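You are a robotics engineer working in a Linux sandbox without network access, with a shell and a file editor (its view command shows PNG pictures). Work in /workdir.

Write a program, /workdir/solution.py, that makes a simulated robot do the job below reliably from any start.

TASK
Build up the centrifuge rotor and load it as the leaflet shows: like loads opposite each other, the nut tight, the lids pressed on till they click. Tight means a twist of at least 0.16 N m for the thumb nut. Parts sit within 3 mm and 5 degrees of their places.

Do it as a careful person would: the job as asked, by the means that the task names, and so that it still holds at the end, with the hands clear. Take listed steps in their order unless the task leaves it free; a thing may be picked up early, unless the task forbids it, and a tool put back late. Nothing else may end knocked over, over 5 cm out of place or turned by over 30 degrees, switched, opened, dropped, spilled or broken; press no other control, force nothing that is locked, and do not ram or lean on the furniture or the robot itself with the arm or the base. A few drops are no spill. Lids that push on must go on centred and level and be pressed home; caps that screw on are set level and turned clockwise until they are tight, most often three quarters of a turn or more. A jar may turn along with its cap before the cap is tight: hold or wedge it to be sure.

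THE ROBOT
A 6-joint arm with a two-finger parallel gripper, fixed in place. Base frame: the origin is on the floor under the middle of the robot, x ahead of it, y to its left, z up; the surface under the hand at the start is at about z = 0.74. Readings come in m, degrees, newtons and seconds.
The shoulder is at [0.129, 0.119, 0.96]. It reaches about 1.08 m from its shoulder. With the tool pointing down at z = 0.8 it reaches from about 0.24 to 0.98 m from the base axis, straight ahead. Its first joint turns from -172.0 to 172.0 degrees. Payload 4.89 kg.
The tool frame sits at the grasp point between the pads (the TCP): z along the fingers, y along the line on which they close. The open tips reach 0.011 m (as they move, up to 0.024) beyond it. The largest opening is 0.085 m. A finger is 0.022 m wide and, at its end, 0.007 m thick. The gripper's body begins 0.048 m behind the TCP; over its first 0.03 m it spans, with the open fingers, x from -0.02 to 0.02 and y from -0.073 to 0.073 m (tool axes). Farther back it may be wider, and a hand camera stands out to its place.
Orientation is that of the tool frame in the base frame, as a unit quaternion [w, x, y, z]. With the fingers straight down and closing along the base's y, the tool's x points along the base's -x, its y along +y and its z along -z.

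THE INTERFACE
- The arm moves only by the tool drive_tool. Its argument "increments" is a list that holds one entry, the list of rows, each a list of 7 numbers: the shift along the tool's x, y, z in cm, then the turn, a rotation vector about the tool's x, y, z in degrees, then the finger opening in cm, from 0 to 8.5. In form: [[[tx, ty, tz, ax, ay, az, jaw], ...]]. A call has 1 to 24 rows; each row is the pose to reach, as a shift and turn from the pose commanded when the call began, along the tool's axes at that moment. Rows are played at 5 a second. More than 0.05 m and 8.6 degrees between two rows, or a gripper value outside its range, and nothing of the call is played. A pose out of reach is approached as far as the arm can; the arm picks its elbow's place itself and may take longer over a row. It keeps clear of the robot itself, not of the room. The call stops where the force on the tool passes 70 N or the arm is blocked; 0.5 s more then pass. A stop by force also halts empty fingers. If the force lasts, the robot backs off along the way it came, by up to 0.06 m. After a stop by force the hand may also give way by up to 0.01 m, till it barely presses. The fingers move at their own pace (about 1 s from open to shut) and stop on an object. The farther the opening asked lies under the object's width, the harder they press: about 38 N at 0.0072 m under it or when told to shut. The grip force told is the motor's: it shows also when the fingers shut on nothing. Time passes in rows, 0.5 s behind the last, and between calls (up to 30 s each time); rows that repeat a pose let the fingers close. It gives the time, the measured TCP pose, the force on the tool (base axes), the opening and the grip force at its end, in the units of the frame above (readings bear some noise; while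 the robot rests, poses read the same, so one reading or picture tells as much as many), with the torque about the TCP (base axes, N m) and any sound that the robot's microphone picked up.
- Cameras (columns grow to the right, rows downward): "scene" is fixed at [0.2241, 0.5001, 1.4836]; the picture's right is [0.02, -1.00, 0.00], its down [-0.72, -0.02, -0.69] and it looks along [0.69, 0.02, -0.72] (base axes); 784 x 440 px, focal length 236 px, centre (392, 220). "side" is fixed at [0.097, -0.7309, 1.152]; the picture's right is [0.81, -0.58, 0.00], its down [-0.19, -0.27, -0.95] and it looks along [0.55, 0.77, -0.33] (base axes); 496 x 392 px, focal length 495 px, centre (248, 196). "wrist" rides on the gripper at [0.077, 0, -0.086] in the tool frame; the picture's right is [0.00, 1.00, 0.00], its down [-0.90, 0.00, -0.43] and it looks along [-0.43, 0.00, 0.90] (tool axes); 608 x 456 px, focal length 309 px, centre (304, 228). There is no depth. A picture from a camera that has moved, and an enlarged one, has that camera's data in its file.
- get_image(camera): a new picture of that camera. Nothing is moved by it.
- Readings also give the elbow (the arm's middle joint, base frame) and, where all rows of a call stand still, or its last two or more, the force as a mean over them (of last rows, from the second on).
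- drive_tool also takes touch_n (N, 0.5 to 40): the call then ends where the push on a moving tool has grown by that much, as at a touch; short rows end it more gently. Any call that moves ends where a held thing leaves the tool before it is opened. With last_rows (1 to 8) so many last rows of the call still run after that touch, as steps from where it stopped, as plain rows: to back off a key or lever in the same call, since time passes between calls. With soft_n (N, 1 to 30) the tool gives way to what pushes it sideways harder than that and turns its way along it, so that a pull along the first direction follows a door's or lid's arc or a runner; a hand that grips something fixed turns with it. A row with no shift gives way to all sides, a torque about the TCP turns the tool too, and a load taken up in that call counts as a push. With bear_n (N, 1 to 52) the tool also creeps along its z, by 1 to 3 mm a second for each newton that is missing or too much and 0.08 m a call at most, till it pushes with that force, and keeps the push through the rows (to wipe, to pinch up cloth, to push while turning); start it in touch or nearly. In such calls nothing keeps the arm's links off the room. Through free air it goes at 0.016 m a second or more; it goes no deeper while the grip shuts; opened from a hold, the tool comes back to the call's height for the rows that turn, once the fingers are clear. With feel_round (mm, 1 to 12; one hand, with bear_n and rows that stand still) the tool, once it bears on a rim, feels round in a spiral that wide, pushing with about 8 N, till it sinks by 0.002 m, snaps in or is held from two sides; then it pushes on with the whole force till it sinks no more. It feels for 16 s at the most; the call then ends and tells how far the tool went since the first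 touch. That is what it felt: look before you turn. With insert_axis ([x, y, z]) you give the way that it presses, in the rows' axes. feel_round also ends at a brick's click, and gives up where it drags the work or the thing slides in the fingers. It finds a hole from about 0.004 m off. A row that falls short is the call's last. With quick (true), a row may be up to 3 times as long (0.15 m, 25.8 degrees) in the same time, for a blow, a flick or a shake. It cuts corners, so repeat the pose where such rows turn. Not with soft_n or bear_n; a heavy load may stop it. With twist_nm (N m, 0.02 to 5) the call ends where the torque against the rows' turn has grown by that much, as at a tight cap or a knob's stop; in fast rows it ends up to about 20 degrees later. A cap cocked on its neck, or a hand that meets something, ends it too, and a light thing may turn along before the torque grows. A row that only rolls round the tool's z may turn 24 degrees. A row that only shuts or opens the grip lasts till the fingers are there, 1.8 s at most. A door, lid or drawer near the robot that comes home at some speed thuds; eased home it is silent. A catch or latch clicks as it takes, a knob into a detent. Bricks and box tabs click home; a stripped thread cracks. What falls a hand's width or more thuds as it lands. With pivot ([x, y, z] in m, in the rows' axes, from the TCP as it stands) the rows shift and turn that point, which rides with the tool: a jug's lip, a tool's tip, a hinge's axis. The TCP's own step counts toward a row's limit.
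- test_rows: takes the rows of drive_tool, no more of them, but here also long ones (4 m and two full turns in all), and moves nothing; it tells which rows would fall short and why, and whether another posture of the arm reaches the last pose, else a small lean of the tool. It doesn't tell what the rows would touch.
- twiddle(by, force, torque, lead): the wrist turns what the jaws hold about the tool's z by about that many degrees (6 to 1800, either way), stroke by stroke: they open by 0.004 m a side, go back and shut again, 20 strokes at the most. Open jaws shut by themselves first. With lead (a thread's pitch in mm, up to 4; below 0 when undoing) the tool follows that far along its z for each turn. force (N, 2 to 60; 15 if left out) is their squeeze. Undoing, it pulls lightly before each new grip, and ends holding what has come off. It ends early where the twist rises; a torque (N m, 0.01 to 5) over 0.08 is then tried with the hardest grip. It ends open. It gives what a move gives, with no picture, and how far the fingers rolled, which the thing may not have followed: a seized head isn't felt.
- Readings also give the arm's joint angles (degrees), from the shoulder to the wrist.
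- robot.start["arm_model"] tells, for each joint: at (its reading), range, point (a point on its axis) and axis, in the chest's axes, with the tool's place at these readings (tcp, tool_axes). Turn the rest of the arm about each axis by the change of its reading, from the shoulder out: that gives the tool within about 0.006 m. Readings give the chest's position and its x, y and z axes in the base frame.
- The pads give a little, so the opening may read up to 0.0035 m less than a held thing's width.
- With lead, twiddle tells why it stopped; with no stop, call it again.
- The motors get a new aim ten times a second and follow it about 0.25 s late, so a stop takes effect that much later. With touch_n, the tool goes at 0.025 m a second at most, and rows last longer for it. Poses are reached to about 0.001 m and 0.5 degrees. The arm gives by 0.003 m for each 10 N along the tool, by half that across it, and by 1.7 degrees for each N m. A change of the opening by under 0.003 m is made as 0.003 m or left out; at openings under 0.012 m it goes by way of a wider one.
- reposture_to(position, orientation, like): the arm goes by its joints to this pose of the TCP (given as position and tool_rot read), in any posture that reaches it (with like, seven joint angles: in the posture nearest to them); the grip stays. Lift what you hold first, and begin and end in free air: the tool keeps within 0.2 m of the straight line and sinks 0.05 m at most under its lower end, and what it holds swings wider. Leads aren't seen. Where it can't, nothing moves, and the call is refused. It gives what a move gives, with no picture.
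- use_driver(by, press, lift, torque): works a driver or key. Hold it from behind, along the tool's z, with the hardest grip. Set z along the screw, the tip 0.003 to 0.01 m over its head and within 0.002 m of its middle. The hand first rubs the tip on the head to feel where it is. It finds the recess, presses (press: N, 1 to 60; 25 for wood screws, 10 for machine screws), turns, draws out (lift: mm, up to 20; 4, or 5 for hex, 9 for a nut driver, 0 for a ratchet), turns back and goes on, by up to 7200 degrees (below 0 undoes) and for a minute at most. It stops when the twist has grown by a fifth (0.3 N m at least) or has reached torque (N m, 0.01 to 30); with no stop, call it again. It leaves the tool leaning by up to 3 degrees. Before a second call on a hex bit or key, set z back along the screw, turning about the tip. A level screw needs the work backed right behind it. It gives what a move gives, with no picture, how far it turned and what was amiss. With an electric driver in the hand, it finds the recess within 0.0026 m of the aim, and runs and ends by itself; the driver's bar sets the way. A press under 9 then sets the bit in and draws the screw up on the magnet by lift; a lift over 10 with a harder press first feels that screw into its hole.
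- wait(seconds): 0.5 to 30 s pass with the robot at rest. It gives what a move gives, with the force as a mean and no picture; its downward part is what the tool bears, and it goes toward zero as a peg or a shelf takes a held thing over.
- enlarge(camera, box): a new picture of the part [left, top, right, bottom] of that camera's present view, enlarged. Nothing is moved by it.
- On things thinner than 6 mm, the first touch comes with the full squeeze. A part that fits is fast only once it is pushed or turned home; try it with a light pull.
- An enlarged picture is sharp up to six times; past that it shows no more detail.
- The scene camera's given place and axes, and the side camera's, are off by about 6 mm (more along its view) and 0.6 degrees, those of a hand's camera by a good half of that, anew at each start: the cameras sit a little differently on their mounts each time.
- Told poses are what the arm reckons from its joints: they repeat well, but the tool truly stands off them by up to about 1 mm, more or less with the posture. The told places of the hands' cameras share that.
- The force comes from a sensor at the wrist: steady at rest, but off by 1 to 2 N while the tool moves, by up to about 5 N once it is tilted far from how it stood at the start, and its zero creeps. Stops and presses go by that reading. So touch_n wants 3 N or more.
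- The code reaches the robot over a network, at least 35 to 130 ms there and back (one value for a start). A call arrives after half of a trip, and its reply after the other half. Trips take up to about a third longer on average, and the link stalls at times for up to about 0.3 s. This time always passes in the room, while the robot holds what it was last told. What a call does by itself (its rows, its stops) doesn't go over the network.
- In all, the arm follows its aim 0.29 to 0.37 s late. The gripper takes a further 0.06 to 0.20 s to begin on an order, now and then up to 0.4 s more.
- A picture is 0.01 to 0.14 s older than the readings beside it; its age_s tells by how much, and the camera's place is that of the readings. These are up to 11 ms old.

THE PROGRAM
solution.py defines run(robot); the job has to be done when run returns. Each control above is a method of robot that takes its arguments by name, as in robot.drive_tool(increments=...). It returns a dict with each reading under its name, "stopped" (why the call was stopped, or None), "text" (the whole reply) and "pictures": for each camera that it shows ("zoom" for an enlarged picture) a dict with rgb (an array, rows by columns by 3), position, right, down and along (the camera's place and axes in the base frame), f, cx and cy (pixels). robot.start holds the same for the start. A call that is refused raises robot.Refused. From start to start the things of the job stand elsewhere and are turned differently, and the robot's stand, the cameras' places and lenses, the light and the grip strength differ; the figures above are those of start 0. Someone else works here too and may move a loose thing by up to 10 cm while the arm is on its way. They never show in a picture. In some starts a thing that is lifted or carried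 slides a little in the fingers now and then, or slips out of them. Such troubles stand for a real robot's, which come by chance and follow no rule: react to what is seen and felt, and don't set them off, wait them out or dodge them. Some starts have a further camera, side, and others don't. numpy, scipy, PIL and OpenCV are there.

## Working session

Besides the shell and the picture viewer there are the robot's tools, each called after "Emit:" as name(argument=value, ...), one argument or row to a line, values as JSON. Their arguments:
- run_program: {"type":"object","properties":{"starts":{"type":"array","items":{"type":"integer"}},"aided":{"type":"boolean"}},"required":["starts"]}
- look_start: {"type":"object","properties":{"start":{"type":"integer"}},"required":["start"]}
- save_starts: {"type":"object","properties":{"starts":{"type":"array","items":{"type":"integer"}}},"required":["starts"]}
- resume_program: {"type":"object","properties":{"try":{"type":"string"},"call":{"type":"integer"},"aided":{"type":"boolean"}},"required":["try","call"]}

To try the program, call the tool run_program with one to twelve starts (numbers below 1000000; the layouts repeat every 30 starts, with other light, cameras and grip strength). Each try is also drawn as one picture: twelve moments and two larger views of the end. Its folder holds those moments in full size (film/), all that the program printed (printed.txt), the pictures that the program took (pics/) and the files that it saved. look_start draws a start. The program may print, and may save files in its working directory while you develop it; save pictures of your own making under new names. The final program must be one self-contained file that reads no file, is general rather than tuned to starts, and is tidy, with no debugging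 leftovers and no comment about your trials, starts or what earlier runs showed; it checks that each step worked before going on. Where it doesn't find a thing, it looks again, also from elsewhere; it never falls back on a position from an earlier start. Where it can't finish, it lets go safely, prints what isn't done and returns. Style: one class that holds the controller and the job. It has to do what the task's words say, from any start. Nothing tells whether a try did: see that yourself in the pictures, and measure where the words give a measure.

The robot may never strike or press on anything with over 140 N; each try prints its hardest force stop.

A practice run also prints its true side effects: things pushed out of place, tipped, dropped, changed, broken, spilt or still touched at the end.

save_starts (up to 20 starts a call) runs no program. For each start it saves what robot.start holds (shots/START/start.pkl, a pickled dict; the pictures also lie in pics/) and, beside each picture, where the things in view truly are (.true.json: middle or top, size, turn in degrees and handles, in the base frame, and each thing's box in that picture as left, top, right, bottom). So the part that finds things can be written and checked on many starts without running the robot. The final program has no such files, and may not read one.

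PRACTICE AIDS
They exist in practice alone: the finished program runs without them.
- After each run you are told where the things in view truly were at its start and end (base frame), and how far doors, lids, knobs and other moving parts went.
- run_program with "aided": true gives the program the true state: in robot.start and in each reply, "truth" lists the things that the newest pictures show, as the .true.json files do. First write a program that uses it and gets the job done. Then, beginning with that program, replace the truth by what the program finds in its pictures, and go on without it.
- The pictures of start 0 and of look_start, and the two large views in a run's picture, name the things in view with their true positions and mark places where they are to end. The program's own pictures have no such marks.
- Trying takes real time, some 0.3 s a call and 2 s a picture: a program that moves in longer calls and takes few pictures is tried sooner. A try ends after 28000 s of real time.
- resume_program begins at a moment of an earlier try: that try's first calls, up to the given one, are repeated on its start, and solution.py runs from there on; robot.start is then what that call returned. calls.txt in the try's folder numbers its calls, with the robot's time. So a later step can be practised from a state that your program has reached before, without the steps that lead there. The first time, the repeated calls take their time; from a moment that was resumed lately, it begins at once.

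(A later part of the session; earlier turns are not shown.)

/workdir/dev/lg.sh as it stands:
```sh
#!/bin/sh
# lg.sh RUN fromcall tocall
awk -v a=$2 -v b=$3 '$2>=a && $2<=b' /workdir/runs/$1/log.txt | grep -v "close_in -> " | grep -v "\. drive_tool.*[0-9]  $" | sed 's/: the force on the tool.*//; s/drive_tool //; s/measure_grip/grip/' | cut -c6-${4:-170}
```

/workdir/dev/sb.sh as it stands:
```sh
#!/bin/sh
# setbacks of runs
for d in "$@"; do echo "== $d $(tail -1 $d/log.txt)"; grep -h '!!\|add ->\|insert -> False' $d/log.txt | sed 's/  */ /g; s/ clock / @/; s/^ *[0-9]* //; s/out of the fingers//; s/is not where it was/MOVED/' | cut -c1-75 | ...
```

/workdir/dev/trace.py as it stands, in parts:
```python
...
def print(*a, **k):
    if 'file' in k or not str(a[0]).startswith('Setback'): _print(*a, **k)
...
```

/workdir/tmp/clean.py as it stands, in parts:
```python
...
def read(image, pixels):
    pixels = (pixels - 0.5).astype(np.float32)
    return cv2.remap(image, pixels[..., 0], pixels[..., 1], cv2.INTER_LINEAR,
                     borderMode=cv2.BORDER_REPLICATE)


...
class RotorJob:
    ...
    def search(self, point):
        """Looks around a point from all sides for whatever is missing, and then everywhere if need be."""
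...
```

```bash
cd /workdir; W=1500 sh dev/sb.sh runs/032_*; for d in runs/032_*; do grep -h "tighten ->\|snap" $d/log.txt | sed 's/  */ /g' | cut -c1-170; done | head -50
```

```text
== runs/032_start121 1749  601  END clock 1092.6 cpu 136 rss 586 MB

== runs/032_start122 1546  602  END clock 1055.4 cpu 125 rss 556 MB

== runs/032_start123 1768  663  END clock 1166.8 cpu 139 rss 559 MB
245 !! take the blue adapter slipped  @512.8;247 !! search the arm did not get there @514.2;261 add -> blue adapter[501.7 -57.5 -0.0|120 t0.0] q0.72 r0.47;

== runs/032_start124 2211  694  END clock 1324.4 cpu 229 rss 577 MB
193 !! take the bucket lies otherwise than thought @461.5;476 insert -> False left 31.2;646 insert -> False left 30.2;657 insert -> False left 30.7;668 insert -> False left 30.3;679 insert -> False left 31.0;

== runs/032_start125 1793  718  END clock 1315.0 cpu 141 rss 561 MB
156 !! travel the bucket slipped  @400.1;170 add -> bucket[535.3 254.2 20.0|70 t90.0] q0.44 r0.15;223 !! travel the bucket slipped  @516.3;237 add -> bucket[523.5 463.3 20.0|126 t90.0] q0.47 r0.18;243 !! take the bucket lies otherwise than thought @562.5;315 !! travel the blue adapter slipped  @682.2;329 add -> blue adapter[602.3 -44.8 0.0|80 t0.0] q0.56 r0.32;

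== runs/032_start126 1889  639  END clock 1263.7 cpu 155 rss 561 MB
149 !! take the bucket MOVED @407.0;163 add -> bucket[537.7 467.9 0.0|99 t0.0] q0.49 r0.26;

== runs/032_start127 1823  631  END clock 1193.1 cpu 244 rss 573 MB
155 !! take the bucket did not come between the fingers @408.3;169 add -> bucket[567.8 377.0 0.2|153 t0.3] q0.41 r0.19;219 !! take the bucket lies otherwise than thought @535.5;

 556 122 tighten -> q0.84 [646.8 212.0 82.6|0 t0.0]
1412 472 . drive 26 z 124.3 [-2.7, 1.1, 2.2] [-0.09, 0.16, 0.07] 0.0416 stopped in row 11: F {'heard': 'snap'}
1523 514 . drive 26 z 124.8 [-0.9, -0.2, 1.9] [0.07, -0.03, 0.06] 0.0416 stopped in row 11: F {'heard': 'snap'}
1619 555 . drive 26 z 124.2 [-1.0, 0.9, 2.2] [-0.03, -0.2, 0.06] 0.0416 stopped in row 11: F {'heard': 'snap'}
1742 597 . drive 26 z 124.5 [-0.6, 0.2, 2.3] [-0.06, -0.02, -0.03] 0.0416 stopped in row 12: F {'heard': 'snap'}
 531 123 tighten -> q0.83 [620.2 235.1 82.3|-0 t0.0]
1229 472 . drive 26 z 124.0 [0.4, 0.5, 1.9] [-0.11, 0.19, 0.02] 0.0417 stopped in row 11: F {'heard': 'snap'}
1344 515 . drive 26 z 124.3 [0.2, -0.4, 2.4] [0.01, 0.17, 0.0] 0.0417 stopped in row 12: F {'heard': 'snap'}
1447 557 . drive 26 z 124.0 [0.0, 0.0, 1.9] [-0.07, 0.11, 0.09] 0.0417 stopped in row 10: F {'heard': 'snap'}
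1541 598 . drive 26 z 124.3 [0.6, -0.9, 2.0] [-0.06, 0.18, -0.03] 0.0417 stopped in row 12: F {'heard': 'snap'}
 517 123 tighten -> q0.86 [623.5 169.7 83.0|0 t0.0]
1293 499 . drive 26 z 124.6 [0.5, -0.1, 3.5] [0.05, 0.07, 0.01] 0.0416 stopped in row 11: F {'heard': 'snap'}
1402 542 . drive 26 z 124.6 [1.4, 0.6, 3.8] [-0.06, 0.1, -0.01] 0.0416 stopped in row 12: F {'heard': 'snap'}
1532 584 . drive 26 z 124.6 [-0.2, -0.8, 3.3] [0.09, 0.11, 0.02] 0.0416 stopped in row 10: F {'heard': 'snap'}
1761 659 . drive 26 z 124.9 [0.9, 0.1, 3.4] [-0.08, 0.12, -0.02] 0.0416 stopped in row 11: F {'heard': 'snap'}
 587 122 tighten -> q0.85 [532.1 240.0 82.7|-0 t0.0]
1533 487 . drive 26 z 125.0 [-0.2, 0.6, 3.0] [-0.1, -0.08, 0.01] 0.0416 stopped in row 11: F {'heard': 'snap'}
1705 529 . drive 26 z 124.3 [-0.7, 1.1, 3.0] [-0.05, -0.02, -0.01] 0.0416 stopped in row 10: F {'heard': 'snap'}
1917 587 . drive 26 z 123.9 [0.2, 1.0, 1.6] [-0.14, -0.19, 0.01] 0.0416 stopped in row 11: F {'heard': 'snap'}
2205 690 . drive 26 z 124.1 [-0.2, 0.4, 2.1] [-0.08, -0.15, -0.02] 0.0416 stopped in row 11: F {'heard': 'snap'}
 506 123 tighten -> q0.86 [643.7 101.4 82.5|0 t0.0]
1465 589 . drive 26 z 124.7 [0.4, -0.1, 3.3] [0.06, 0.01, -0.02] 0.0417 stopped in row 11: F {'heard': 'snap'}
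1563 631 . drive 26 z 125.3 [0.4, 0.1, 3.2] [0.02, 0.17, -0.04] 0.0417 stopped in row 11: F {'heard': 'snap'}
1686 673 . drive 26 z 124.8 [0.0, 1.2, 3.0] [-0.06, -0.14, 0.01] 0.0417 stopped in row 11: F {'heard': 'snap'}
1788 714 . drive 26 z 124.0 [-0.2, -3.3, 3.5] [-0.05, -0.05, -0.04] 0.0417 stopped in row 11: F {'heard': 'snap'}
 549 122 tighten -> q0.86 [609.1 300.6 82.3|-0 t0.0]
1427 492 . drive 26 z 124.7 [-1.4, 1.3, 2.1] [-0.22, -0.25, 0.02] 0.0415 stopped in row 11: F {'heard': 'snap'}
1557 534 . drive 26 z 124.2 [-1.2, 0.4, 3.4] [-0.05, -0.13, 0.03] 0.0415 stopped in row 12: F {'heard': 'snap'}
1714 577 . drive 26 z 124.9 [-1.3, 0.2, 2.0] [0.03, -0.22, 0.03] 0.0415 stopped in row 11: F {'heard': 'snap'}
1883 635 . drive 26 z 125.6 [-1.8, 0.4, 2.8] [-0.22, -0.13, -0.04] 0.0415 stopped in row 13: F {'heard': 'snap'}
 560 122 tighten -> q0.87 [482.3 119.1 82.6|0 t0.0]
1472 501 . drive 26 z 124.7 [0.2, -1.0, 1.6] [0.25, 0.13, -0.02] 0.0416 stopped in row 11: F {'heard': 'snap'}
1572 542 . drive 26 z 124.4 [0.2, -0.7, 2.6] [0.13, 0.16, 0.03] 0.0416 stopped in row 10: F {'heard': 'snap'}
1704 585 . drive 26 z 123.8 [0.1, -1.0, 2.8] [0.22, -0.1, 0.03] 0.0416 stopped in row 11: F {'heard': 'snap'}
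1816 627 . drive 26 z 124.3 [0.7, -1.1, 3.0] [0.01, 0.08, -0.05] 0.0416 stopped in row 10: F {'heard': 'snap'}
```

View /workdir/runs/032_start125/film.png

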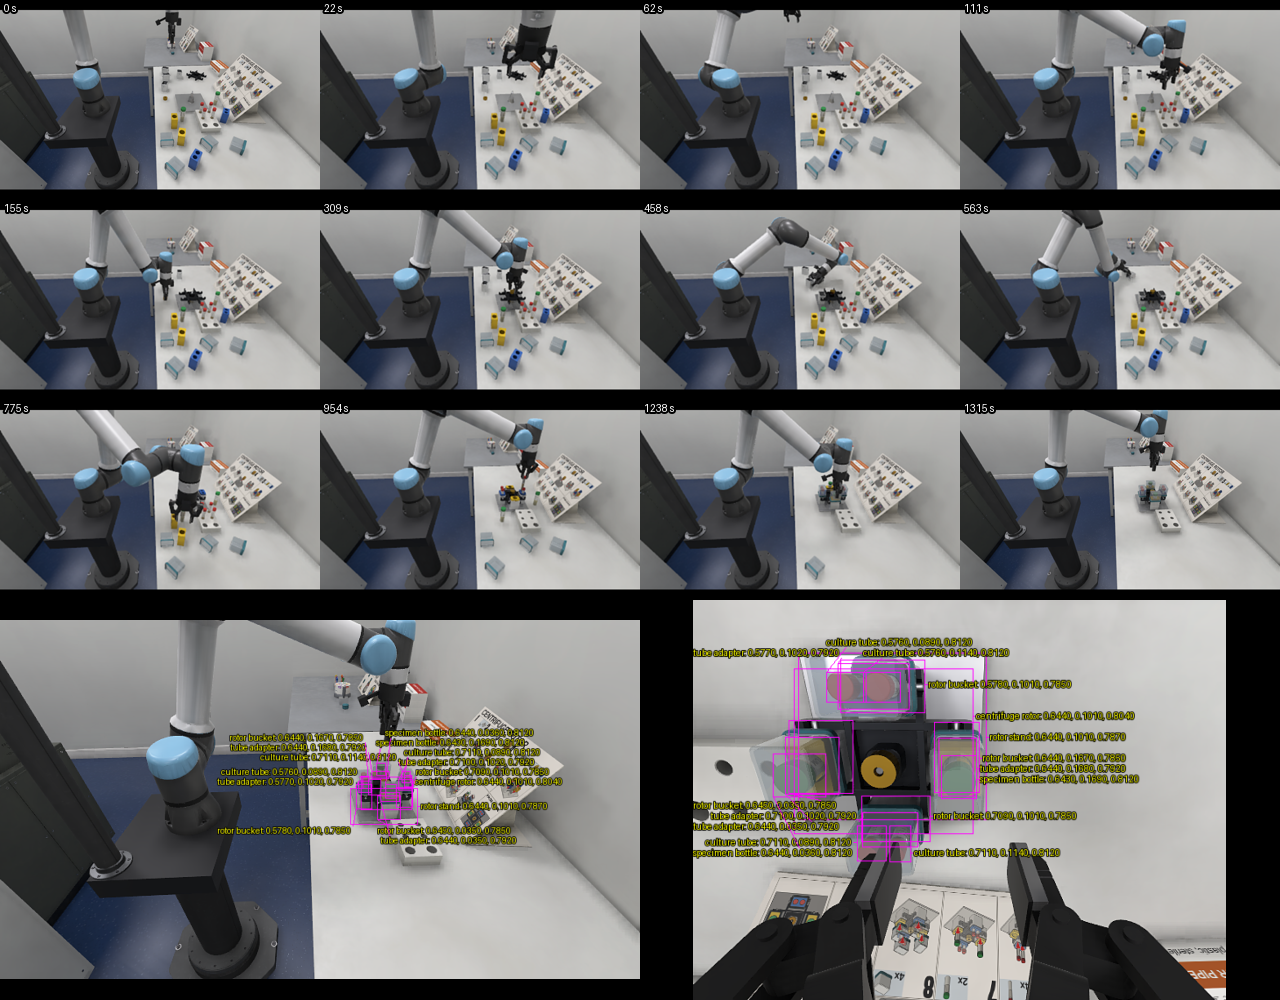

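```bash
cd /workdir; sh dev/lg.sh 032_start124 455 492 190; echo; sh dev/lg.sh 032_start124 588 694 190
```

```text
 455     confirm -> lid q0.68 [610.2 -140.5 -0.0|60 t0.0] (-0.0 -0.2 -0.0|-0.0 -0.0 0.0) #120
 455  advance ======== lid 16 clock 884.9
 456    plan -> cost 0.3 (hold 0.0 w42 take 0.2 o60 lean 0 leave 0.1 o50 lean 0) [610.2 -140.5 -0.0|60 t0.0]
 459      confirm -> lid q0.40 [610.3 -140.6 -0.0|60 t0.0] (-0.0 -0.1 -0.0|-0.0 0.0 -0.1) #121
 461      confirm -> lid q0.58 [610.3 -140.5 0.0|60 t0.0] (0.0 -0.0 0.0|-0.0 0.0 0.0) #122
 465     take -> width 41.6 clock 902.0
 467      confirm -> bucket q0.74 [468.7 256.7 11.6|76 t0.1] (0.4 -0.4 0.0|0.0 0.1 -0.6) #123
 468      grip -> q0.67 (0.1 -0.0 0.2|0.0 0.1 -0.2) foot [ 0.1 -0.   0.2] #124
 472      grip -> q0.63 (0.1 -0.1 0.1|0.0 0.1 -0.2) foot [ 0.2 -0.1  0.1] #125
 474      . drive 8 z 135.1 [-0.8, 1.4, 1.0] [-0.14, -0.14, 0.02] 0.0416 stopped in row 4: F  
 475      . drive 6 z 135.1 [-0.7, 0.9, 1.8] [-0.06, -0.07, 0.02] 0.0416 stopped in row 4: F  
 476     insert -> False left 31.2
 478      confirm -> bucket q0.79 [468.5 256.6 11.6|76 t0.1] (-0.1 0.2 0.0|0.0 0.0 -0.1) #126
 479      grip -> q0.68 (0.1 -0.0 0.2|0.0 0.1 -0.2) foot [ 0.1 -0.1  0.2] #127
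 483      grip -> q0.59 (0.1 -0.1 0.1|0.0 0.1 -0.1) foot [ 0.2 -0.1  0.1] #128
 486      . drive 6 z 126.2 [-0.4, 0.5, 2.6] [-0.09, -0.14, 0.01] 0.0416 stopped in row 6: F  
 487      . drive 26 z 125.0 [-0.2, 0.6, 3.0] [-0.1, -0.08, 0.01] 0.0416 stopped in row 11: F {'heard': 'snap'}
 487     insert -> True left 0.7
 490     confirm -> lid q0.46 [469.4 257.0 71.3|75 t0.0] (0.6 -0.7 0.0|0.0 0.0 -0.2) #129
 490     occupy -> seat err (0.6 -0.7 0.0|0.0 0.0 -0.2)
 490  advance ======== lid 17 clock 934.3
 490    plan -> none
 490    plan -> none
 490    plan -> none
 491    plan -> cost 8.0 (hold 1.5 w60 take 3.4 o78 lean 47 leave 3.1 o74 lean 45) [551.1 -277.7 23.6|163 t92.6]

 590     confirm -> lid q0.48 [516.4 177.0 71.3|-13 t0.0] (0.7 0.4 0.0|-0.0 0.0 -0.0) #153
 590     occupy -> seat err (0.7 0.4 0.0|-0.0 0.0 -0.0)
 590  advance ======== lid 19 clock 1161.4
 590    plan -> none
 590    plan -> none
 591    plan -> cost 3.1 (hold 1.5 w60 take 1.4 o78 lean 2 leave 0.2 o74 lean 2) [363.0 -250.3 23.6|-134 t92.6]
 595     confirm -> lid q0.63 [363.4 -250.2 23.6|46 t92.6] (0.0 0.0 -0.2|-0.0 -0.0 0.0) #155
 599    take -> width 59.6 clock 1188.1
 601     grip -> q0.65 (-0.1 -0.1 -0.1|0.1 -0.0 -0.1) foot [-0.1 -0.  -0.1] #156
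 604     . drive 4 z 33.1 [-0.3, 0.6, 1.6] [-0.08, -0.04, 0.01] 0.0596 stopped in row 7: F  
 607     confirm -> lid q0.63 [544.2 -244.4 23.6|60 t92.6] (-0.1 0.0 -0.0|-0.0 0.2 0.0) #157
 607  advance ======== lid 19 clock 1201.2
 607    plan -> none
 608    plan -> cost 8.8 (hold 1.5 w60 take 3.3 o78 lean 32 leave 4.0 o74 lean 59) [544.2 -244.4 23.6|60 t92.6]
 612     confirm -> lid q0.66 [544.2 -244.4 23.6|60 t92.6] (0.1 0.0 0.3|0.0 0.0 0.0) #159
 616    take -> width 59.6 clock 1218.0
 619     grip -> q0.70 (-0.6 -0.0 0.1|0.2 -0.0 -0.2) foot [-0.6  0.   0.1] #160
 622     . drive 4 z 44.1 [0.4, -0.5, 2.4] [-0.07, -0.17, -0.08] 0.0596 stopped in row 7: F  
 625     confirm -> lid q0.69 [610.0 -140.1 -0.0|60 t0.0] (0.2 0.1 -0.0|-0.0 -0.0 -0.1) #161
 625  advance ======== lid 19 clock 1235.0
 626    plan -> cost 0.2 (hold 0.0 w42 take 0.2 o60 lean 0 leave 0.0 o50 lean 0) [610.0 -140.1 -0.0|60 t0.0]
 629      confirm -> lid q0.38 [610.2 -140.3 -0.0|60 t0.0] (-0.1 -0.2 -0.0|-0.0 0.0 -0.2) #162
 631      confirm -> lid q0.57 [610.2 -140.3 -0.0|60 t0.0] (-0.1 -0.3 0.0|-0.0 0.0 0.1) #163
 635     take -> width 41.6 clock 1251.7
 637      confirm -> bucket q0.61 [548.9 304.4 11.6|-13 t0.1] (0.4 0.8 -0.0|-0.0 0.0 0.8) #164
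 638      grip -> q0.62 (-0.4 -0.0 -0.4|0.1 -0.0 -0.2) foot [-0.4 -0.1 -0.4] #165
 642      grip -> q0.53 (-0.3 -0.0 -0.4|0.1 -0.0 -0.2) foot [-0.3 -0.1 -0.4] #166
 644      . drive 8 z 135.4 [0.0, -0.2, 2.7] [0.02, -0.02, 0.01] 0.0416 stopped in row 4: F  
 645      . drive 6 z 135.2 [0.1, 0.1, 3.3] [-0.06, 0.05, 0.02] 0.0416 stopped in row 5: F  
 646     insert -> False left 30.2
 648      confirm -> bucket q0.55 [549.4 304.7 11.6|-13 t0.0] (0.3 0.5 0.0|-0.0 0.0 0.2) #167
 649      grip -> q0.61 (-0.3 -0.0 -0.3|0.1 0.0 -0.2) foot [-0.3 -0.1 -0.3] #168
 653      grip -> q0.56 (-0.2 -0.0 -0.3|0.1 -0.0 -0.1) foot [-0.3 -0.1 -0.3] #169
 656      . drive 6 z 128.5 [-0.6, -0.5, 2.5] [-0.04, -0.04, 0.0] 0.0416 stopped in row 4: F  
 657     insert -> False left 30.7
 659      confirm -> bucket q0.55 [549.3 304.5 11.6|-13 t0.0] (0.0 -0.3 0.0|0.0 0.0 0.0) #170
 660      grip -> q0.59 (-0.2 -0.0 -0.3|0.1 0.0 -0.2) foot [-0.2 -0.1 -0.3] #171
 664      grip -> q0.55 (-0.2 -0.0 -0.2|0.1 -0.1 -0.1) foot [-0.3 -0.1 -0.2] #172
 666      . drive 8 z 135.0 [0.8, 0.0, 3.2] [-0.06, 0.02, 0.03] 0.0416 stopped in row 4: F  
 667      . drive 6 z 134.6 [0.5, 0.0, 2.5] [-0.04, 0.02, 0.02] 0.0416 stopped in row 4: F  
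 668     insert -> False left 30.3
 670      confirm -> bucket q0.55 [549.3 304.5 11.6|-13 t0.0] (-0.0 0.0 -0.0|0.0 0.0 -0.0) #173
 671      grip -> q0.59 (-0.2 -0.0 -0.2|0.1 0.0 -0.1) foot [-0.2 -0.1 -0.2] #174
 675      grip -> q0.56 (-0.1 -0.0 -0.2|0.1 -0.0 -0.1) foot [-0.1 -0.1 -0.2] #175
 678      . drive 6 z 128.2 [-0.9, -0.8, 2.0] [-0.17, -0.01, -0.02] 0.0416 stopped in row 4: F  
 679     insert -> False left 31.0
 681      confirm -> bucket q0.53 [549.4 304.8 11.6|-13 t0.1] (0.0 0.3 -0.0|-0.0 0.0 -0.3) #176
 682      grip -> q0.59 (-0.2 -0.0 -0.3|0.1 0.0 -0.1) foot [-0.2 -0.1 -0.3] #177
 686      grip -> q0.56 (-0.1 -0.0 -0.3|0.1 -0.0 -0.1) foot [-0.1 -0.1 -0.3] #178
 689      . drive 6 z 126.0 [-0.8, 0.3, 3.1] [-0.04, -0.05, -0.01] 0.0416 stopped in row 5: F  
 690      . drive 26 z 124.1 [-0.2, 0.4, 2.1] [-0.08, -0.15, -0.02] 0.0416 stopped in row 11: F {'heard': 'snap'}
 690     insert -> True left 0.3
 693     confirm -> lid q0.59 [549.5 304.2 71.3|-13 t0.0] (0.3 -0.5 0.0|-0.0 0.0 -0.1) #179
 693     occupy -> seat err (0.3 -0.5 0.0|-0.0 0.0 -0.1)
 694  END clock 1324.4 cpu 229 rss 577 MB
```

```bash
cd /workdir; sh dev/lg.sh 032_start123 236 262 230; echo; sh dev/lg.sh 032_start127 143 172 230
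```

```text
 236     confirm -> blue adapter q0.83 [558.4 163.6 15.3|-85 t0.0] (-0.1 0.0 0.0|-0.0 -0.0 0.0) #46
 236     occupy -> seat err (-0.1 0.0 0.0|-0.0 -0.0 0.0)
 236  advance ======== blue adapter 7 clock 501.8
 237    plan -> cost 0.8 (hold 0.0 w33 take 0.1 o51 lean 0 leave 0.7 o41 lean 0) [493.9 -63.8 -0.0|104 t0.0]
 241      confirm -> blue adapter q0.93 [493.7 -64.3 -0.0|-76 t0.0] (-0.1 0.0 -0.0|0.0 -0.0 0.1) #50
 245      !! take the blue adapter slipped out of the fingers clock 512.8
 245  advance ======== blue adapter 7 clock 512.8
 245   search [ 0.493 -0.065  0.817]
 246    . drive z 129.4 [0.3, -0.2, -0.1] [0.03, 0.05, -0.01] 0.0227 stopped in row 1: the held thing left the tool; the commande 
 247    !! search the arm did not get there clock 514.2
 247  advance ======== blue adapter 7 clock 514.2
 247   search [ 0.493 -0.065  0.817]
 261     confirm -> rotor q0.46 [624.3 169.3 45.9|95 t0.1] (-0.4 -0.3 -0.1|-0.0 -0.0 -0.1) #51
 261     add -> blue adapter[501.7 -57.5 -0.0|120 t0.0] q0.72 r0.47
 261    revise -> missing []
 261  advance ======== blue adapter 7 clock 529.4
 262    plan -> cost 1.3 (hold 0.0 w33 take 0.5 o51 lean 0 leave 0.7 o41 lean 0) [501.7 -57.5 -0.0|120 t0.0]

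 145     confirm -> bucket q0.80 [416.2 118.1 11.5|-89 t0.0] (-0.1 0.3 -0.0|0.0 0.0 0.4) #22
 145     occupy -> seat err (-0.1 0.3 -0.0|0.0 0.0 0.4)
 145  advance ======== bucket 3 clock 393.5
 146    plan -> cost 1.6 (hold 1.0 w40 take 0.0 o58 lean 0 leave 0.6 o48 lean 0) [601.4 316.2 0.0|155 t0.0]
 148      confirm -> bucket q0.42 [601.7 316.2 0.0|-25 t0.0] (0.3 0.1 -0.0|-0.0 -0.0 -0.3) #23
 150      confirm -> bucket q0.68 [601.2 316.2 -0.0|-25 t0.0] (-0.4 -0.2 -0.0|0.0 -0.0 -0.0) #24
 155      !! take the bucket did not come between the fingers clock 408.3
 155  advance ======== bucket 3 clock 408.3
 155   search [0.601 0.316 0.773]
 169     confirm -> rotor q0.50 [482.2 119.2 45.9|91 t0.0] (-0.1 -0.2 0.0|-0.0 -0.0 -0.2) #25
 169     confirm -> bucket q0.39 [379.5 358.1 66.3|173 t180.0] (1.0 0.1 -0.0|0.0 0.0 -2.2) #28
 169     confirm -> bucket q0.41 [376.8 453.0 0.0|171 t0.0] (0.2 0.6 0.0|0.0 0.0 -0.4) #29
 169     add -> bucket[567.8 377.0 0.2|153 t0.3] q0.41 r0.19
 169    revise -> missing []
 169  advance ======== bucket 3 clock 425.4
 170    plan -> cost 2.0 (hold 0.0 w40 take 0.1 o58 lean 0 leave 1.9 o44 lean 0) [567.8 377.0 0.2|153 t0.3]
```

```bash
cd /workdir; cat dev/p2_kinds.py; python3 - <<'E'
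import glob,re
for f in sorted(glob.glob('runs/0[23]*/log.txt')+glob.glob('runs/01[89]*/log.txt')):
    L=open(f).read().split('advance ========')
    out=[]
    for s in L:
        if s.startswith(' lid') and 'insert ->' in s:
            t=[]
            for l in s.split('\n'):
                m=re.search(r'\. drive (\d+) z ([\d.]+)',l)
                if m: t.append('%s:%s'%m.groups())
                if 'insert -> False' in l: t.append('X')
            out.append(' '.join(t))
    if any('X' in o for o in out): print(f[5:-8],' | '.join(o for o in out if 'X' in o))
E
```

```text
# ---------------------------------------------------------------- the parts (z up from the foot)

def disc(radius, z):
    """Blocks that fill a cylinder."""
    return [block(0.92 * radius, 0.38 * radius, z, turn('z', a)) for a in (0, 45, 90, 135)]


def grounded(edges, pose):
    """The pose shifted so that the edges are centred on the z axis and reach down to zero."""
    points = carry(pose, edges[:, :3])
    low, high = points.min(0), points.max(0)
    return shift(*-(low + high)[:2] / 2, -low[2]) @ pose


def make_kind(name, count, paint, period, edges, solid, hull, rests=(), grips=(), clear=0.0):
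    """A kind of part.

    It looks the same after a turn by period (0: any turn). Its solid blocks hide things, and its
    hull blocks are kept clear of. Rests are the turns in which it can lie, besides upright.
    Grips are pairs of a closing direction and a width, with the heights at which to take it.
    Clear is how far it is believed in without its colour showing.
    """
    edges = np.vstack(edges)
    return Record(name=name, count=count, paint=paint, period=period, edges=edges, solid=solid, hull=hull,
                  rests=[grounded(edges, rest) for rest in [np.eye(4), *rests]], grips=grips, clear=clear,
                  height=edges[:, 2].max(), radius=np.hypot(edges[:, 0], edges[:, 1]).max(),
                  skin=np.unique(np.round(edges[:, :3] / 0.005), axis=0, return_index=True)[1])


def stand_kind():
    edges = [loft([ring(0, 95, 95, 2, 2), ring(10, 95, 95, 2, 2), ring(11, 94, 94, 1, 2)], spacing=6),
             loft([ring(11, 22), ring(15, 17), ring(46, 17)], skip=[1]),
             loft([ring(46, 7, 7, 1.6, 3), ring(76.7, 7, 7, 1.6, 3), ring(80, 5, 5, 0.1, 3)]),
             loft([ring(80, 4), ring(93, 4), ring(95, 3)], skip=[0, 1])]
    solid = [block(94, 94, (0, 11)), *disc(17, (11, 46)), block(6.5, 6.5, (46, 77)), block(3, 3, (80, 93))]
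    hull = [block(95, 95, (0, 11)), block(17, 17, (11, 46)), block(7, 7, (46, 95))]
    return make_kind('stand', 1, 'plain', 90, edges, solid, hull)


def rotor_kind():
    half = [(75.2, 0), (81.1, 5.9), (81.1, 22), (73.5, 22), (70, 18.5), (70, 11.5),
            (62.2, 11.5), (62.2, 18.5), (58.7, 22)]
    outline = np.array(half + [(-x, z) for x, z in half[::-1]])
    arm = loft([np.c_[outline, np.full(len(outline), y)] for y in (29.9, 36.8)], turn('x', 90), 4)
    hub = loft([ring(12, 16, 16, 9.3), ring(35, 16, 16, 9.3), ring(36, 15, 15, 8.3),
                ring(36, 7.2, 7.2, 0.2), ring(34, 7.2, 7.2, 0.2)], skip=[0, 4])
    y = (-36.8, -29.9)
    beam = [block(59, y, (0, 22)), block(75, y, (0, 11.5)),
            block((73, 81), y, (6, 22)), block((-81, -73), y, (6, 22))]
    quarters = [turn('z', a) for a in (0, 90, 180, 270)]
    solid = [b for q in quarters for b in placed(beam, q)]
    solid += [block(31, 31, (0, 12)), block(15.5, 11, (0, 35)), block(11, 15.5, (0, 35))]
    hull = [block(81.1, y, (0, 22), q) for q in quarters] + [block(31, 31, (0, 12)), block(16, 16, (0, 36))]
    return make_kind('rotor', 1, 'black', 90, [moved(arm, q) for q in quarters] + [hub], solid, hull,
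                     [turn('x', 180)], [(0, 32, [27])])


def nut_kind():
    edges = [loft([ring(2, 4.4), ring(0, 4.4), ring(0, 15.1), ring(16, 15.1), ring(16, 4.4), ring(14, 4.4)],
                  skip=[0, 5])]
    return make_kind('nut', 1, 'yellow', 0, edges, disc(15, (0, 16)), disc(15.1, (0, 16)),
                     [turn('x', 90)], [(0, 30, [12, 8, 4])])


def bucket_kind():
    wall = [ring(z, 29 - inset, 20 - inset, 6 - inset)
            for z, inset in [(0, 1.6), (2, 0), (65.3, 0), (66.3, 1), (66.3, 2), (65.3, 3), (64, 3)]]
    pin = loft([ring(29, 3.5)[::2], ring(36.3, 3.5)[::2], ring(37, 2.8)[::2]],
               shift(z=0.0492) @ turn('y', 90), skip=[1])
    return make_kind('bucket', 4, 'plain', 180, [loft(wall, spacing=3, skip=[6]), pin, moved(pin, turn('z', 180))],
                     [block(28, 19, (1, 63))], [block(29, 20, (0, 66.3)), block(37, 3.5, (45.7, 52.7))],
                     [turn('x', 90), turn('y', 80.3), turn('x', 180)],
                     [(90, 40, [61, 35]), (0, 58, [62, 30])])


def adapter_kind(paint, radius, holes):
    body = [ring(z, 25.55 - inset, 16.55 - inset, 2, 1) for z, inset in [(0, 1), (1.7, 0), (73, 0)]]
    bores = [loft([ring(73, radius + 4), ring(73, radius + 1), ring(72, radius), ring(70, radius)],
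                  shift(x * MM), skip=[0, 3]) for x in holes]
    return make_kind(paint + ' adapter', 2, paint, 180, [loft(body, spacing=3), *bores],
                     [block(24.5, 15.5, (1, 71))], [block(25.6, 16.6, (0, 73))],
                     [turn('x', 90), turn('y', 90), turn('x', 180)],
                     [(90, 33, [72, 45]), (0, 51, [72, 45])])


def vial_kind(name, count, paint, body, cap, shoulder, height):
    crown = [ring(height - 1 + np.sin(a), cap - 1 + np.cos(a)) for a in np.linspace(0, np.pi / 2, 5)]
    edges = [loft([ring(0, body - 0.6), ring(0.6, body), ring(shoulder, body)], spacing=4, skip=[2], painted=False),
             loft([ring(shoulder, cap), *crown])]
    return make_kind(name, count, paint, 0, edges, disc(cap, (shoulder, height - 1)) + disc(body, (1, shoulder)),
                     disc(cap, (0, height)), [turn('x', 89)],
                     [(0, 2 * cap, [height - 9]), (0, 2 * body, [60, 25])])


def lid_kind():
    rim = loft([ring(0, 32.2, 23.3, 7.8), ring(8, 32.2, 23.3, 7.8), ring(10.25, 29.9, 21, 5.6)])
    dome = loft([ring(10.25, 29.9, 21, 5.6), ring(55, 29.9, 21, 5.6), ring(57.2, 27.7, 18.8, 3.4)],
                spacing=4, skip=[0], painted=False)
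    return make_kind('lid', 4, 'teal', 180, [rim, dome], [block(30.7, 21.8, (0.5, 8))],
                     [block(32.2, 23.3, (0, 10)), block(29.9, 21, (10, 57.2))],
                     [turn('x', 92.6), turn('y', 92.6), turn('x', 180)],
                     [(90, 42, [38]), (0, 60, [38, 30]), (0, 64.4, [4]), (90, 46.6, [4])], 0.75)


def rack_kind():
    holes = [(x, side * y, r) for x, y, r in [(-50.5, 26, 9.5), (-0.5, 26, 9.5), (51.5, 29, 13.5)]
             for side in (1, -1)]
    bores = [loft([ring(35, r + 3), ring(35, r), ring(33, r)], shift(x * MM, y * MM), skip=[0, 2])[::2]
             for x, y, r in holes]
    body = loft([ring(0, 75, 50, 0.5, 1), ring(35, 75, 50, 0.5, 1)], spacing=5)
    return make_kind('rack', 1, 'plain', 360, [body, *bores], [block(74, 49, (0, 34))], [block(75, 50, (0, 35))])


STAND, ROTOR, NUT, BUCKET, LID, RACK = (
    stand_kind(), rotor_kind(), nut_kind(), bucket_kind(), lid_kind(), rack_kind())
BLUE, YELLOW = adapter_kind('blue', 8.5, [-12.5, 12.5]), adapter_kind('yellow', 13, [0])
TUBE = vial_kind('tube', 4, 'red', 8.05, 9.3, 87.4, 101)
BOTTLE = vial_kind('bottle', 2, 'green', 12.05, 13.6, 87.0, 100.3)
KINDS = [BLUE, YELLOW, BOTTLE, TUBE, ROTOR, LID, NUT, STAND, RACK, BUCKET]


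def empty_seats():
    """The seats to fill, in the leaflet's order.

    Each has its pose on the part that fills another seat (or on the stand), the height above
    that pose at which the two first meet, and how far the tool may lean there.
    """
    def seat(kind, on, pose, entry, lean=47):
        return Record(kind=kind, on=on, pose=pose, entry=entry, lean=lean, part=None, done=False)

    rotor = seat(ROTOR, None, shift(z=0.046), 0.049)
    nut = seat(NUT, rotor, shift(z=0.045), 0.004)
    buckets = [seat(BUCKET, rotor, turn('z', a) @ shift(0, 0.0661, -0.0343), 0.057, 17) for a in (0, 180, 90, 270)]
    adapters = [seat(kind, bucket, shift(z=0.0036), 0.063, 17)
                for kind, bucket in zip((BLUE, BLUE, YELLOW, YELLOW), buckets)]
    tubes = [seat(TUBE, adapter, shift(x, 0, 0.0059), 0.067) for adapter in adapters[:2] for x in (-0.0125, 0.0125)]
    bottles = [seat(BOTTLE, adapter, shift(z=0.0059), 0.067) for adapter in adapters[2:]]
    lids = [seat(LID, bucket, shift(z=0.0597), 0.017, 17) for bucket in buckets]
    return [rotor, nut, *buckets, *adapters, *tubes, *bottles, *lids]

019_start21 8:134.7 6:134.8 X 6:126.1 26:124.7 | 6:128.3 X 6:128.2 X 8:134.7 6:134.5 X 6:125.2 26:123.9
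025_start29 6:128.5 X 6:128.8 26:126.8
025_start33 6:135.1 X 6:135.1 26:133.5
030_start112 8:134.8 6:134.8 X 6:126.3 26:125.1
032_start124 8:135.1 6:135.1 X 6:126.2 26:125.0 | 8:135.4 6:135.2 X 6:128.5 X 8:135.0 6:134.6 X 6:128.2 X 6:126.0 26:124.1
```

Emit:
run_program(
  starts=[128,129,130,131,132,133,134],
)

```text
start 128: the program ran to its end; ended at 1168 s after 611 calls; force stops 0; side effects: none; picture: runs/033_start128/film.png
truly, at the start (base frame, m): rotor stand middle [0.479, 0.134, 0.787], turned 2.0 degrees; centrifuge rotor middle [0.784, 0.471, 0.758], turned 143.0 degrees; rotor bucket middle [0.395, 0.362, 0.773], turned -38.0 degrees; tube adapter middle [0.392, -0.065, 0.776], turned -102.0 degrees; culture tube middle [0.688, -0.097, 0.795], turned -108.0 degrees; culture tube middle [0.673, -0.145, 0.795], turned -108.0 degrees; rotor bucket middle [0.568, 0.386, 0.773], turned -84.0 degrees; tube adapter middle [0.509, -0.021, 0.776], turned 49.0 degrees; culture tube middle [0.738, -0.113, 0.795], turned -108.0 degrees; culture tube middle [0.722, -0.161, 0.795], turned -108.0 degrees; rotor bucket middle [0.684, 0.153, 0.773], turned 131.0 degrees; tube adapter middle [0.525, -0.291, 0.776], turned 81.0 degrees; specimen bottle middle [0.478, -0.116, 0.79], turned 150.0 degrees; rotor bucket middle [0.506, 0.548, 0.773], turned -141.0 degrees; tube adapter middle [0.576, -0.222, 0.776], turned 174.0 degrees; specimen bottle middle [0.566, -0.14, 0.79], turned -155.0 degrees
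truly, at the end (base frame, m): rotor stand middle [0.479, 0.134, 0.787], turned 2.0 degrees; centrifuge rotor middle [0.479, 0.134, 0.804], turned -178.0 degrees; rotor bucket middle [0.482, 0.069, 0.785], turned 2.0 degrees; tube adapter middle [0.545, 0.137, 0.792], turned -88.0 degrees; culture tube middle [0.414, 0.146, 0.812], turned -50.0 degrees; culture tube middle [0.414, 0.121, 0.812], turned -175.0 degrees; rotor bucket middle [0.477, 0.2, 0.785], turned -178.0 degrees; tube adapter middle [0.413, 0.133, 0.792], turned -88.0 degrees; culture tube middle [0.546, 0.125, 0.812], turned 178.0 degrees; culture tube middle [0.546, 0.15, 0.812], turned -112.0 degrees; rotor bucket middle [0.545, 0.137, 0.785], turned 92.0 degrees; tube adapter middle [0.477, 0.2, 0.792], turned -178.0 degrees; specimen bottle middle [0.482, 0.069, 0.812], turned -180.0 degrees; rotor bucket middle [0.413, 0.133, 0.785], turned 92.0 degrees; tube adapter middle [0.482, 0.068, 0.792], turned -178.0 degrees; specimen bottle middle [0.477, 0.202, 0.812], turned -137.0 degrees
The rotor is built up and loaded.

start 129: the program ran to its end; ended at 1139 s after 625 calls; force stops 0; side effects: none; picture: runs/033_start129/film.png
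truly, at the start (base frame, m): rotor stand middle [0.481, 0.293, 0.787], turned -89.0 degrees; centrifuge rotor middle [0.548, 0.568, 0.758], turned 89.0 degrees; rotor bucket middle [0.353, 0.451, 0.773], turned 0.0 degrees; tube adapter middle [0.324, 0.246, 0.776], turned 81.0 degrees; culture tube middle [0.452, 0.084, 0.795], turned -68.0 degrees; culture tube middle [0.471, 0.038, 0.795], turned -68.0 degrees; rotor bucket middle [0.295, 0.552, 0.773], turned 17.0 degrees; tube adapter middle [0.296, -0.119, 0.776], turned 22.0 degrees; culture tube middle [0.5, 0.104, 0.795], turned -68.0 degrees; culture tube middle [0.519, 0.057, 0.795], turned -68.0 degrees; rotor bucket middle [0.447, 0.44, 0.773], turned -172.0 degrees; tube adapter middle [0.379, -0.136, 0.776], turned 96.0 degrees; specimen bottle middle [0.676, 0.0, 0.79], turned 64.0 degrees; rotor bucket middle [0.396, 0.534, 0.773], turned 20.0 degrees; tube adapter middle [0.311, 0.16, 0.776], turned -122.0 degrees; specimen bottle middle [0.617, 0.176, 0.79], turned -47.0 degrees
truly, at the end (base frame, m): rotor stand middle [0.48, 0.293, 0.787], turned -89.0 degrees; centrifuge rotor middle [0.48, 0.293, 0.804], turned 91.0 degrees; rotor bucket middle [0.546, 0.294, 0.785], turned 91.0 degrees; tube adapter middle [0.415, 0.293, 0.792], turned 91.0 degrees; culture tube middle [0.548, 0.306, 0.812], turned 27.0 degrees; culture tube middle [0.548, 0.281, 0.812], turned -2.0 degrees; rotor bucket middle [0.482, 0.226, 0.785], turned 0.0 degrees; tube adapter middle [0.547, 0.293, 0.792], turned 91.0 degrees; culture tube middle [0.415, 0.305, 0.812], turned 16.0 degrees; culture tube middle [0.416, 0.28, 0.812], turned -7.0 degrees; rotor bucket middle [0.414, 0.293, 0.785], turned -89.0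 degrees; tube adapter middle [0.482, 0.227, 0.792], turned -180.0 degrees; specimen bottle middle [0.482, 0.229, 0.812], turned 81.0 degrees; rotor bucket middle [0.481, 0.359, 0.785], turned 1.0 degrees; tube adapter middle [0.481, 0.359, 0.792], turned -179.0 degrees; specimen bottle middle [0.48, 0.358, 0.812], turned -10.0 degrees
The rotor is built up and loaded.

start 130: the program ran to its end; ended at 1208 s after 655 calls; force stops 0; side effects: none; picture: runs/033_start130/film.png
truly, at the start (base frame, m): rotor stand middle [0.643, 0.134, 0.787], turned 17.0 degrees; centrifuge rotor middle [0.698, 0.364, 0.758], turned -93.0 degrees; rotor bucket middle [0.461, 0.336, 0.773], turned 97.0 degrees; tube adapter middle [0.508, -0.082, 0.776], turned -92.0 degrees; culture tube middle [0.664, -0.04, 0.795], turned -90.0 degrees; culture tube middle [0.664, -0.09, 0.795], turned -90.0 degrees; rotor bucket middle [0.467, 0.556, 0.773], turned 84.0 degrees; tube adapter middle [0.593, -0.106, 0.776], turned 90.0 degrees; culture tube middle [0.716, -0.04, 0.795], turned -90.0 degrees; culture tube middle [0.716, -0.09, 0.795], turned -90.0 degrees; rotor bucket middle [0.524, 0.337, 0.773], turned -91.0 degrees; tube adapter middle [0.796, -0.148, 0.776], turned -127.0 degrees; specimen bottle middle [0.615, -0.373, 0.79], turned -14.0 degrees; rotor bucket middle [0.587, 0.55, 0.773], turned -6.0 degrees; tube adapter middle [0.536, -0.221, 0.776], turned 131.0 degrees; specimen bottle middle [0.816, -0.252, 0.79], turned 169.0 degrees
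truly, at the end (base frame, m): rotor stand middle [0.643, 0.134, 0.787], turned 17.0 degrees; centrifuge rotor middle [0.643, 0.134, 0.804], turned -73.0 degrees; rotor bucket middle [0.624, 0.197, 0.785], turned 18.0 degrees; tube adapter middle [0.579, 0.114, 0.792], turned -73.0 degrees; culture tube middle [0.585, 0.103, 0.812], turned -131.0 degrees; culture tube middle [0.71, 0.142, 0.812], turned -67.0 degrees; rotor bucket middle [0.579, 0.114, 0.785], turned -73.0 degrees; tube adapter middle [0.706, 0.154, 0.792], turned 107.0 degrees; culture tube middle [0.577, 0.127, 0.812], turned -67.0 degrees; culture tube middle [0.703, 0.166, 0.812], turned -139.0 degrees; rotor bucket middle [0.663, 0.07, 0.785], turned -163.0 degrees; tube adapter middle [0.624, 0.198, 0.792], turned -162.0 degrees; specimen bottle middle [0.624, 0.199, 0.812], turned 56.0 degrees; rotor bucket middle [0.706, 0.154, 0.785], turned -73.0 degrees; tube adapter middle [0.663, 0.071, 0.792], turned -162.0 degrees; specimen bottle middle [0.663, 0.072, 0.812], turned -164.0 degrees
The rotor is built up and loaded.

start 131: the program ran to its end; ended at 1083 s after 594 calls; force stops 0; side effects: none; picture: runs/033_start131/film.png
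truly, at the start (base frame, m): rotor stand middle [0.544, 0.129, 0.787], turned 174.0 degrees; centrifuge rotor middle [0.651, 0.532, 0.758], turned 101.0 degrees; rotor bucket middle [0.452, 0.383, 0.773], turned -122.0 degrees; tube adapter middle [0.357, -0.228, 0.776], turned 171.0 degrees; culture tube middle [0.53, -0.057, 0.795], turned -103.0 degrees; culture tube middle [0.519, -0.106, 0.795], turned -103.0 degrees; rotor bucket middle [0.375, 0.26, 0.773], turned -152.0 degrees; tube adapter middle [0.425, -0.134, 0.776], turned -41.0 degrees; culture tube middle [0.581, -0.069, 0.795], turned -103.0 degrees; culture tube middle [0.569, -0.118, 0.795], turned -103.0 degrees; rotor bucket middle [0.621, 0.353, 0.773], turned 84.0 degrees; tube adapter middle [0.378, -0.04, 0.776], turned -85.0 degrees; specimen bottle middle [0.675, -0.357, 0.79], turned -38.0 degrees; rotor bucket middle [0.453, 0.551, 0.773], turned -90.0 degrees; tube adapter middle [0.389, 0.117, 0.776], turned 140.0 degrees; specimen bottle middle [0.8, -0.158, 0.79], turned -68.0 degrees
truly, at the end (base frame, m): rotor stand middle [0.544, 0.129, 0.787], turned 174.0 degrees; centrifuge rotor middle [0.544, 0.129, 0.804], turned 83.0 degrees; rotor bucket middle [0.478, 0.137, 0.785], turned -96.0 degrees; tube adapter middle [0.61, 0.122, 0.792], turned -97.0 degrees; culture tube middle [0.481, 0.149, 0.812], turned -42.0 degrees; culture tube middle [0.612, 0.134, 0.812], turned 23.0 degrees; rotor bucket middle [0.61, 0.122, 0.785], turned -97.0 degrees; tube adapter middle [0.478, 0.137, 0.792], turned 84.0 degrees; culture tube middle [0.478, 0.125, 0.812], turned -48.0 degrees; culture tube middle [0.609, 0.109, 0.812], turned -65.0 degrees; rotor bucket middle [0.552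, 0.194, 0.785], turned -7.0 degrees; tube adapter middle [0.551, 0.195, 0.792], turned -7.0 degrees; specimen bottle middle [0.536, 0.061, 0.812], turned -4.0 degrees; rotor bucket middle [0.536, 0.064, 0.785], turned 173.0 degrees; tube adapter middle [0.536, 0.063, 0.792], turned 173.0 degrees; specimen bottle middle [0.551, 0.196, 0.812], turned -153.0 degrees
The rotor is built up and loaded.

start 132: the program ran to its end; ended at 1218 s after 642 calls; force stops 0; side effects: none; picture: runs/033_start132/film.png
truly, at the start (base frame, m): rotor stand middle [0.587, 0.331, 0.787], turned -94.0 degrees; centrifuge rotor middle [0.646, 0.619, 0.758], turned -97.0 degrees; rotor bucket middle [0.388, 0.553, 0.773], turned -169.0 degrees; tube adapter middle [0.516, -0.099, 0.776], turned 91.0 degrees; culture tube middle [0.689, 0.182, 0.795], turned -107.0 degrees; culture tube middle [0.674, 0.134, 0.795], turned -107.0 degrees; rotor bucket middle [0.486, 0.587, 0.773], turned 9.0 degrees; tube adapter middle [0.571, 0.166, 0.776], turned 47.0 degrees; culture tube middle [0.738, 0.168, 0.795], turned -107.0 degrees; culture tube middle [0.724, 0.12, 0.795], turned -107.0 degrees; rotor bucket middle [0.424, 0.249, 0.773], turned 52.0 degrees; tube adapter middle [0.43, 0.336, 0.776], turned 54.0 degrees; specimen bottle middle [0.485, 0.047, 0.79], turned -106.0 degrees; rotor bucket middle [0.43, 0.674, 0.773], turned -37.0 degrees; tube adapter middle [0.577, 0.076, 0.776], turned 86.0 degrees; specimen bottle middle [0.486, -0.005, 0.79], turned -32.0 degrees
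truly, at the end (base frame, m): rotor stand middle [0.587, 0.331, 0.787], turned -94.0 degrees; centrifuge rotor middle [0.587, 0.331, 0.804], turned -94.0 degrees; rotor bucket middle [0.521, 0.335, 0.785], turned -94.0 degrees; tube adapter middle [0.653, 0.326, 0.792], turned -95.0 degrees; culture tube middle [0.523, 0.347, 0.812], turned -54.0 degrees; culture tube middle [0.651, 0.314, 0.812], turned -83.0 degrees; rotor bucket middle [0.592, 0.396, 0.785], turned -4.0 degrees; tube adapter middle [0.521, 0.335, 0.792], turned 86.0 degrees; culture tube middle [0.521, 0.322, 0.812], turned -110.0 degrees; culture tube middle [0.653, 0.339, 0.812], turned -19.0 degrees; rotor bucket middle [0.653, 0.326, 0.785], turned 85.0 degrees; tube adapter middle [0.582, 0.266, 0.792], turned -4.0 degrees; specimen bottle middle [0.582, 0.267, 0.812], turned -14.0 degrees; rotor bucket middle [0.582, 0.265, 0.785], turned -4.0 degrees; tube adapter middle [0.592, 0.397, 0.792], turned 176.0 degrees; specimen bottle middle [0.592, 0.398, 0.812], turned 19.0 degrees
The rotor is built up and loaded.

start 133: the program ran to its end; ended at 1167 s after 635 calls; force stops 0; side effects: none; picture: runs/033_start133/film.png
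truly, at the start (base frame, m): rotor stand middle [0.536, 0.2, 0.787], turned 100.0 degrees; centrifuge rotor middle [0.62, 0.578, 0.758], turned -171.0 degrees; rotor bucket middle [0.282, 0.135, 0.773], turned 103.0 degrees; tube adapter middle [0.334, 0.027, 0.776], turned 28.0 degrees; culture tube middle [0.427, -0.002, 0.795], turned -60.0 degrees; culture tube middle [0.452, -0.045, 0.795], turned -60.0 degrees; rotor bucket middle [0.521, 0.41, 0.773], turned -58.0 degrees; tube adapter middle [0.288, -0.3, 0.776], turned 116.0 degrees; culture tube middle [0.472, 0.024, 0.795], turned -60.0 degrees; culture tube middle [0.497, -0.019, 0.795], turned -60.0 degrees; rotor bucket middle [0.319, 0.319, 0.773], turned 133.0 degrees; tube adapter middle [0.747, -0.061, 0.776], turned 24.0 degrees; specimen bottle middle [0.594, -0.026, 0.79], turned 142.0 degrees; rotor bucket middle [0.352, 0.532, 0.773], turned 161.0 degrees; tube adapter middle [0.384, 0.181, 0.776], turned 2.0 degrees; specimen bottle middle [0.603, -0.294, 0.79], turned -78.0 degrees
truly, at the end (base frame, m): rotor stand middle [0.536, 0.2, 0.787], turned 100.0 degrees; centrifuge rotor middle [0.536, 0.2, 0.804], turned -170.0 degrees; rotor bucket middle [0.524, 0.265, 0.785], turned 10.0 degrees; tube adapter middle [0.6, 0.212, 0.792], turned -80.0 degrees; culture tube middle [0.471, 0.201, 0.812], turned -28.0 degrees; culture tube middle [0.474, 0.175, 0.812], turned -124.0 degrees; rotor bucket middle [0.548, 0.136, 0.785], turned 10.0 degrees; tube adapter middle [0.472, 0.188, 0.792], turned 100.0 degrees; culture tube middle [0.601, 0.199, 0.812], turned -117.0 degrees; culture tube middle [0.597, 0.224, 0.812], turned -36.0 degrees; rotor bucket middle [0.601, 0.212, 0.785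], turned 100.0 degrees; tube adapter middle [0.524, 0.266, 0.792], turned -170.0 degrees; specimen bottle middle [0.524, 0.266, 0.812], turned 175.0 degrees; rotor bucket middle [0.471, 0.187, 0.785], turned 100.0 degrees; tube adapter middle [0.548, 0.135, 0.792], turned -170.0 degrees; specimen bottle middle [0.548, 0.134, 0.812], turned -40.0 degrees
The rotor is built up and loaded.

start 134: the program ran to its end; ended at 1211 s after 657 calls; force stops 0; side effects: none; picture: runs/033_start134/film.png
truly, at the start (base frame, m): rotor stand middle [0.681, 0.088, 0.787], turned -75.0 degrees; centrifuge rotor middle [0.798, 0.489, 0.758], turned -157.0 degrees; rotor bucket middle [0.595, 0.535, 0.773], turned 126.0 degrees; tube adapter middle [0.493, -0.064, 0.776], turned -110.0 degrees; culture tube middle [0.732, -0.114, 0.795], turned -97.0 degrees; culture tube middle [0.726, -0.164, 0.795], turned -97.0 degrees; rotor bucket middle [0.763, 0.263, 0.773], turned -49.0 degrees; tube adapter middle [0.511, 0.092, 0.776], turned -58.0 degrees; culture tube middle [0.783, -0.12, 0.795], turned -97.0 degrees; culture tube middle [0.777, -0.17, 0.795], turned -97.0 degrees; rotor bucket middle [0.567, 0.332, 0.773], turned 145.0 degrees; tube adapter middle [0.605, -0.082, 0.776], turned 34.0 degrees; specimen bottle middle [0.682, -0.296, 0.79], turned 159.0 degrees; rotor bucket middle [0.507, 0.192, 0.773], turned -32.0 degrees; tube adapter middle [0.615, -0.163, 0.776], turned 161.0 degrees; specimen bottle middle [0.651, -0.243, 0.79], turned 76.0 degrees
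truly, at the end (base frame, m): rotor stand middle [0.681, 0.088, 0.787], turned -75.0 degrees; centrifuge rotor middle [0.681, 0.088, 0.804], turned -165.0 degrees; rotor bucket middle [0.698, 0.026, 0.785], turned -165.0 degrees; tube adapter middle [0.745, 0.105, 0.792], turned -75.0 degrees; culture tube middle [0.612, 0.084, 0.812], turned -65.0 degrees; culture tube middle [0.619, 0.06, 0.812], turned -137.0 degrees; rotor bucket middle [0.618, 0.071, 0.785], turned -75.0 degrees; tube adapter middle [0.617, 0.072, 0.792], turned -75.0 degrees; culture tube middle [0.742, 0.118, 0.812], turned -50.0 degrees; culture tube middle [0.749, 0.094, 0.812], turned -146.0 degrees; rotor bucket middle [0.744, 0.105, 0.785], turned 105.0 degrees; tube adapter middle [0.664, 0.153, 0.792], turned 15.0 degrees; specimen bottle middle [0.698, 0.024, 0.812], turned 173.0 degrees; rotor bucket middle [0.664, 0.152, 0.785], turned 15.0 degrees; tube adapter middle [0.698, 0.025, 0.792], turned -165.0 degrees; specimen bottle middle [0.663, 0.154, 0.812], turned 107.0 degrees
The rotor is built up and loaded.
```

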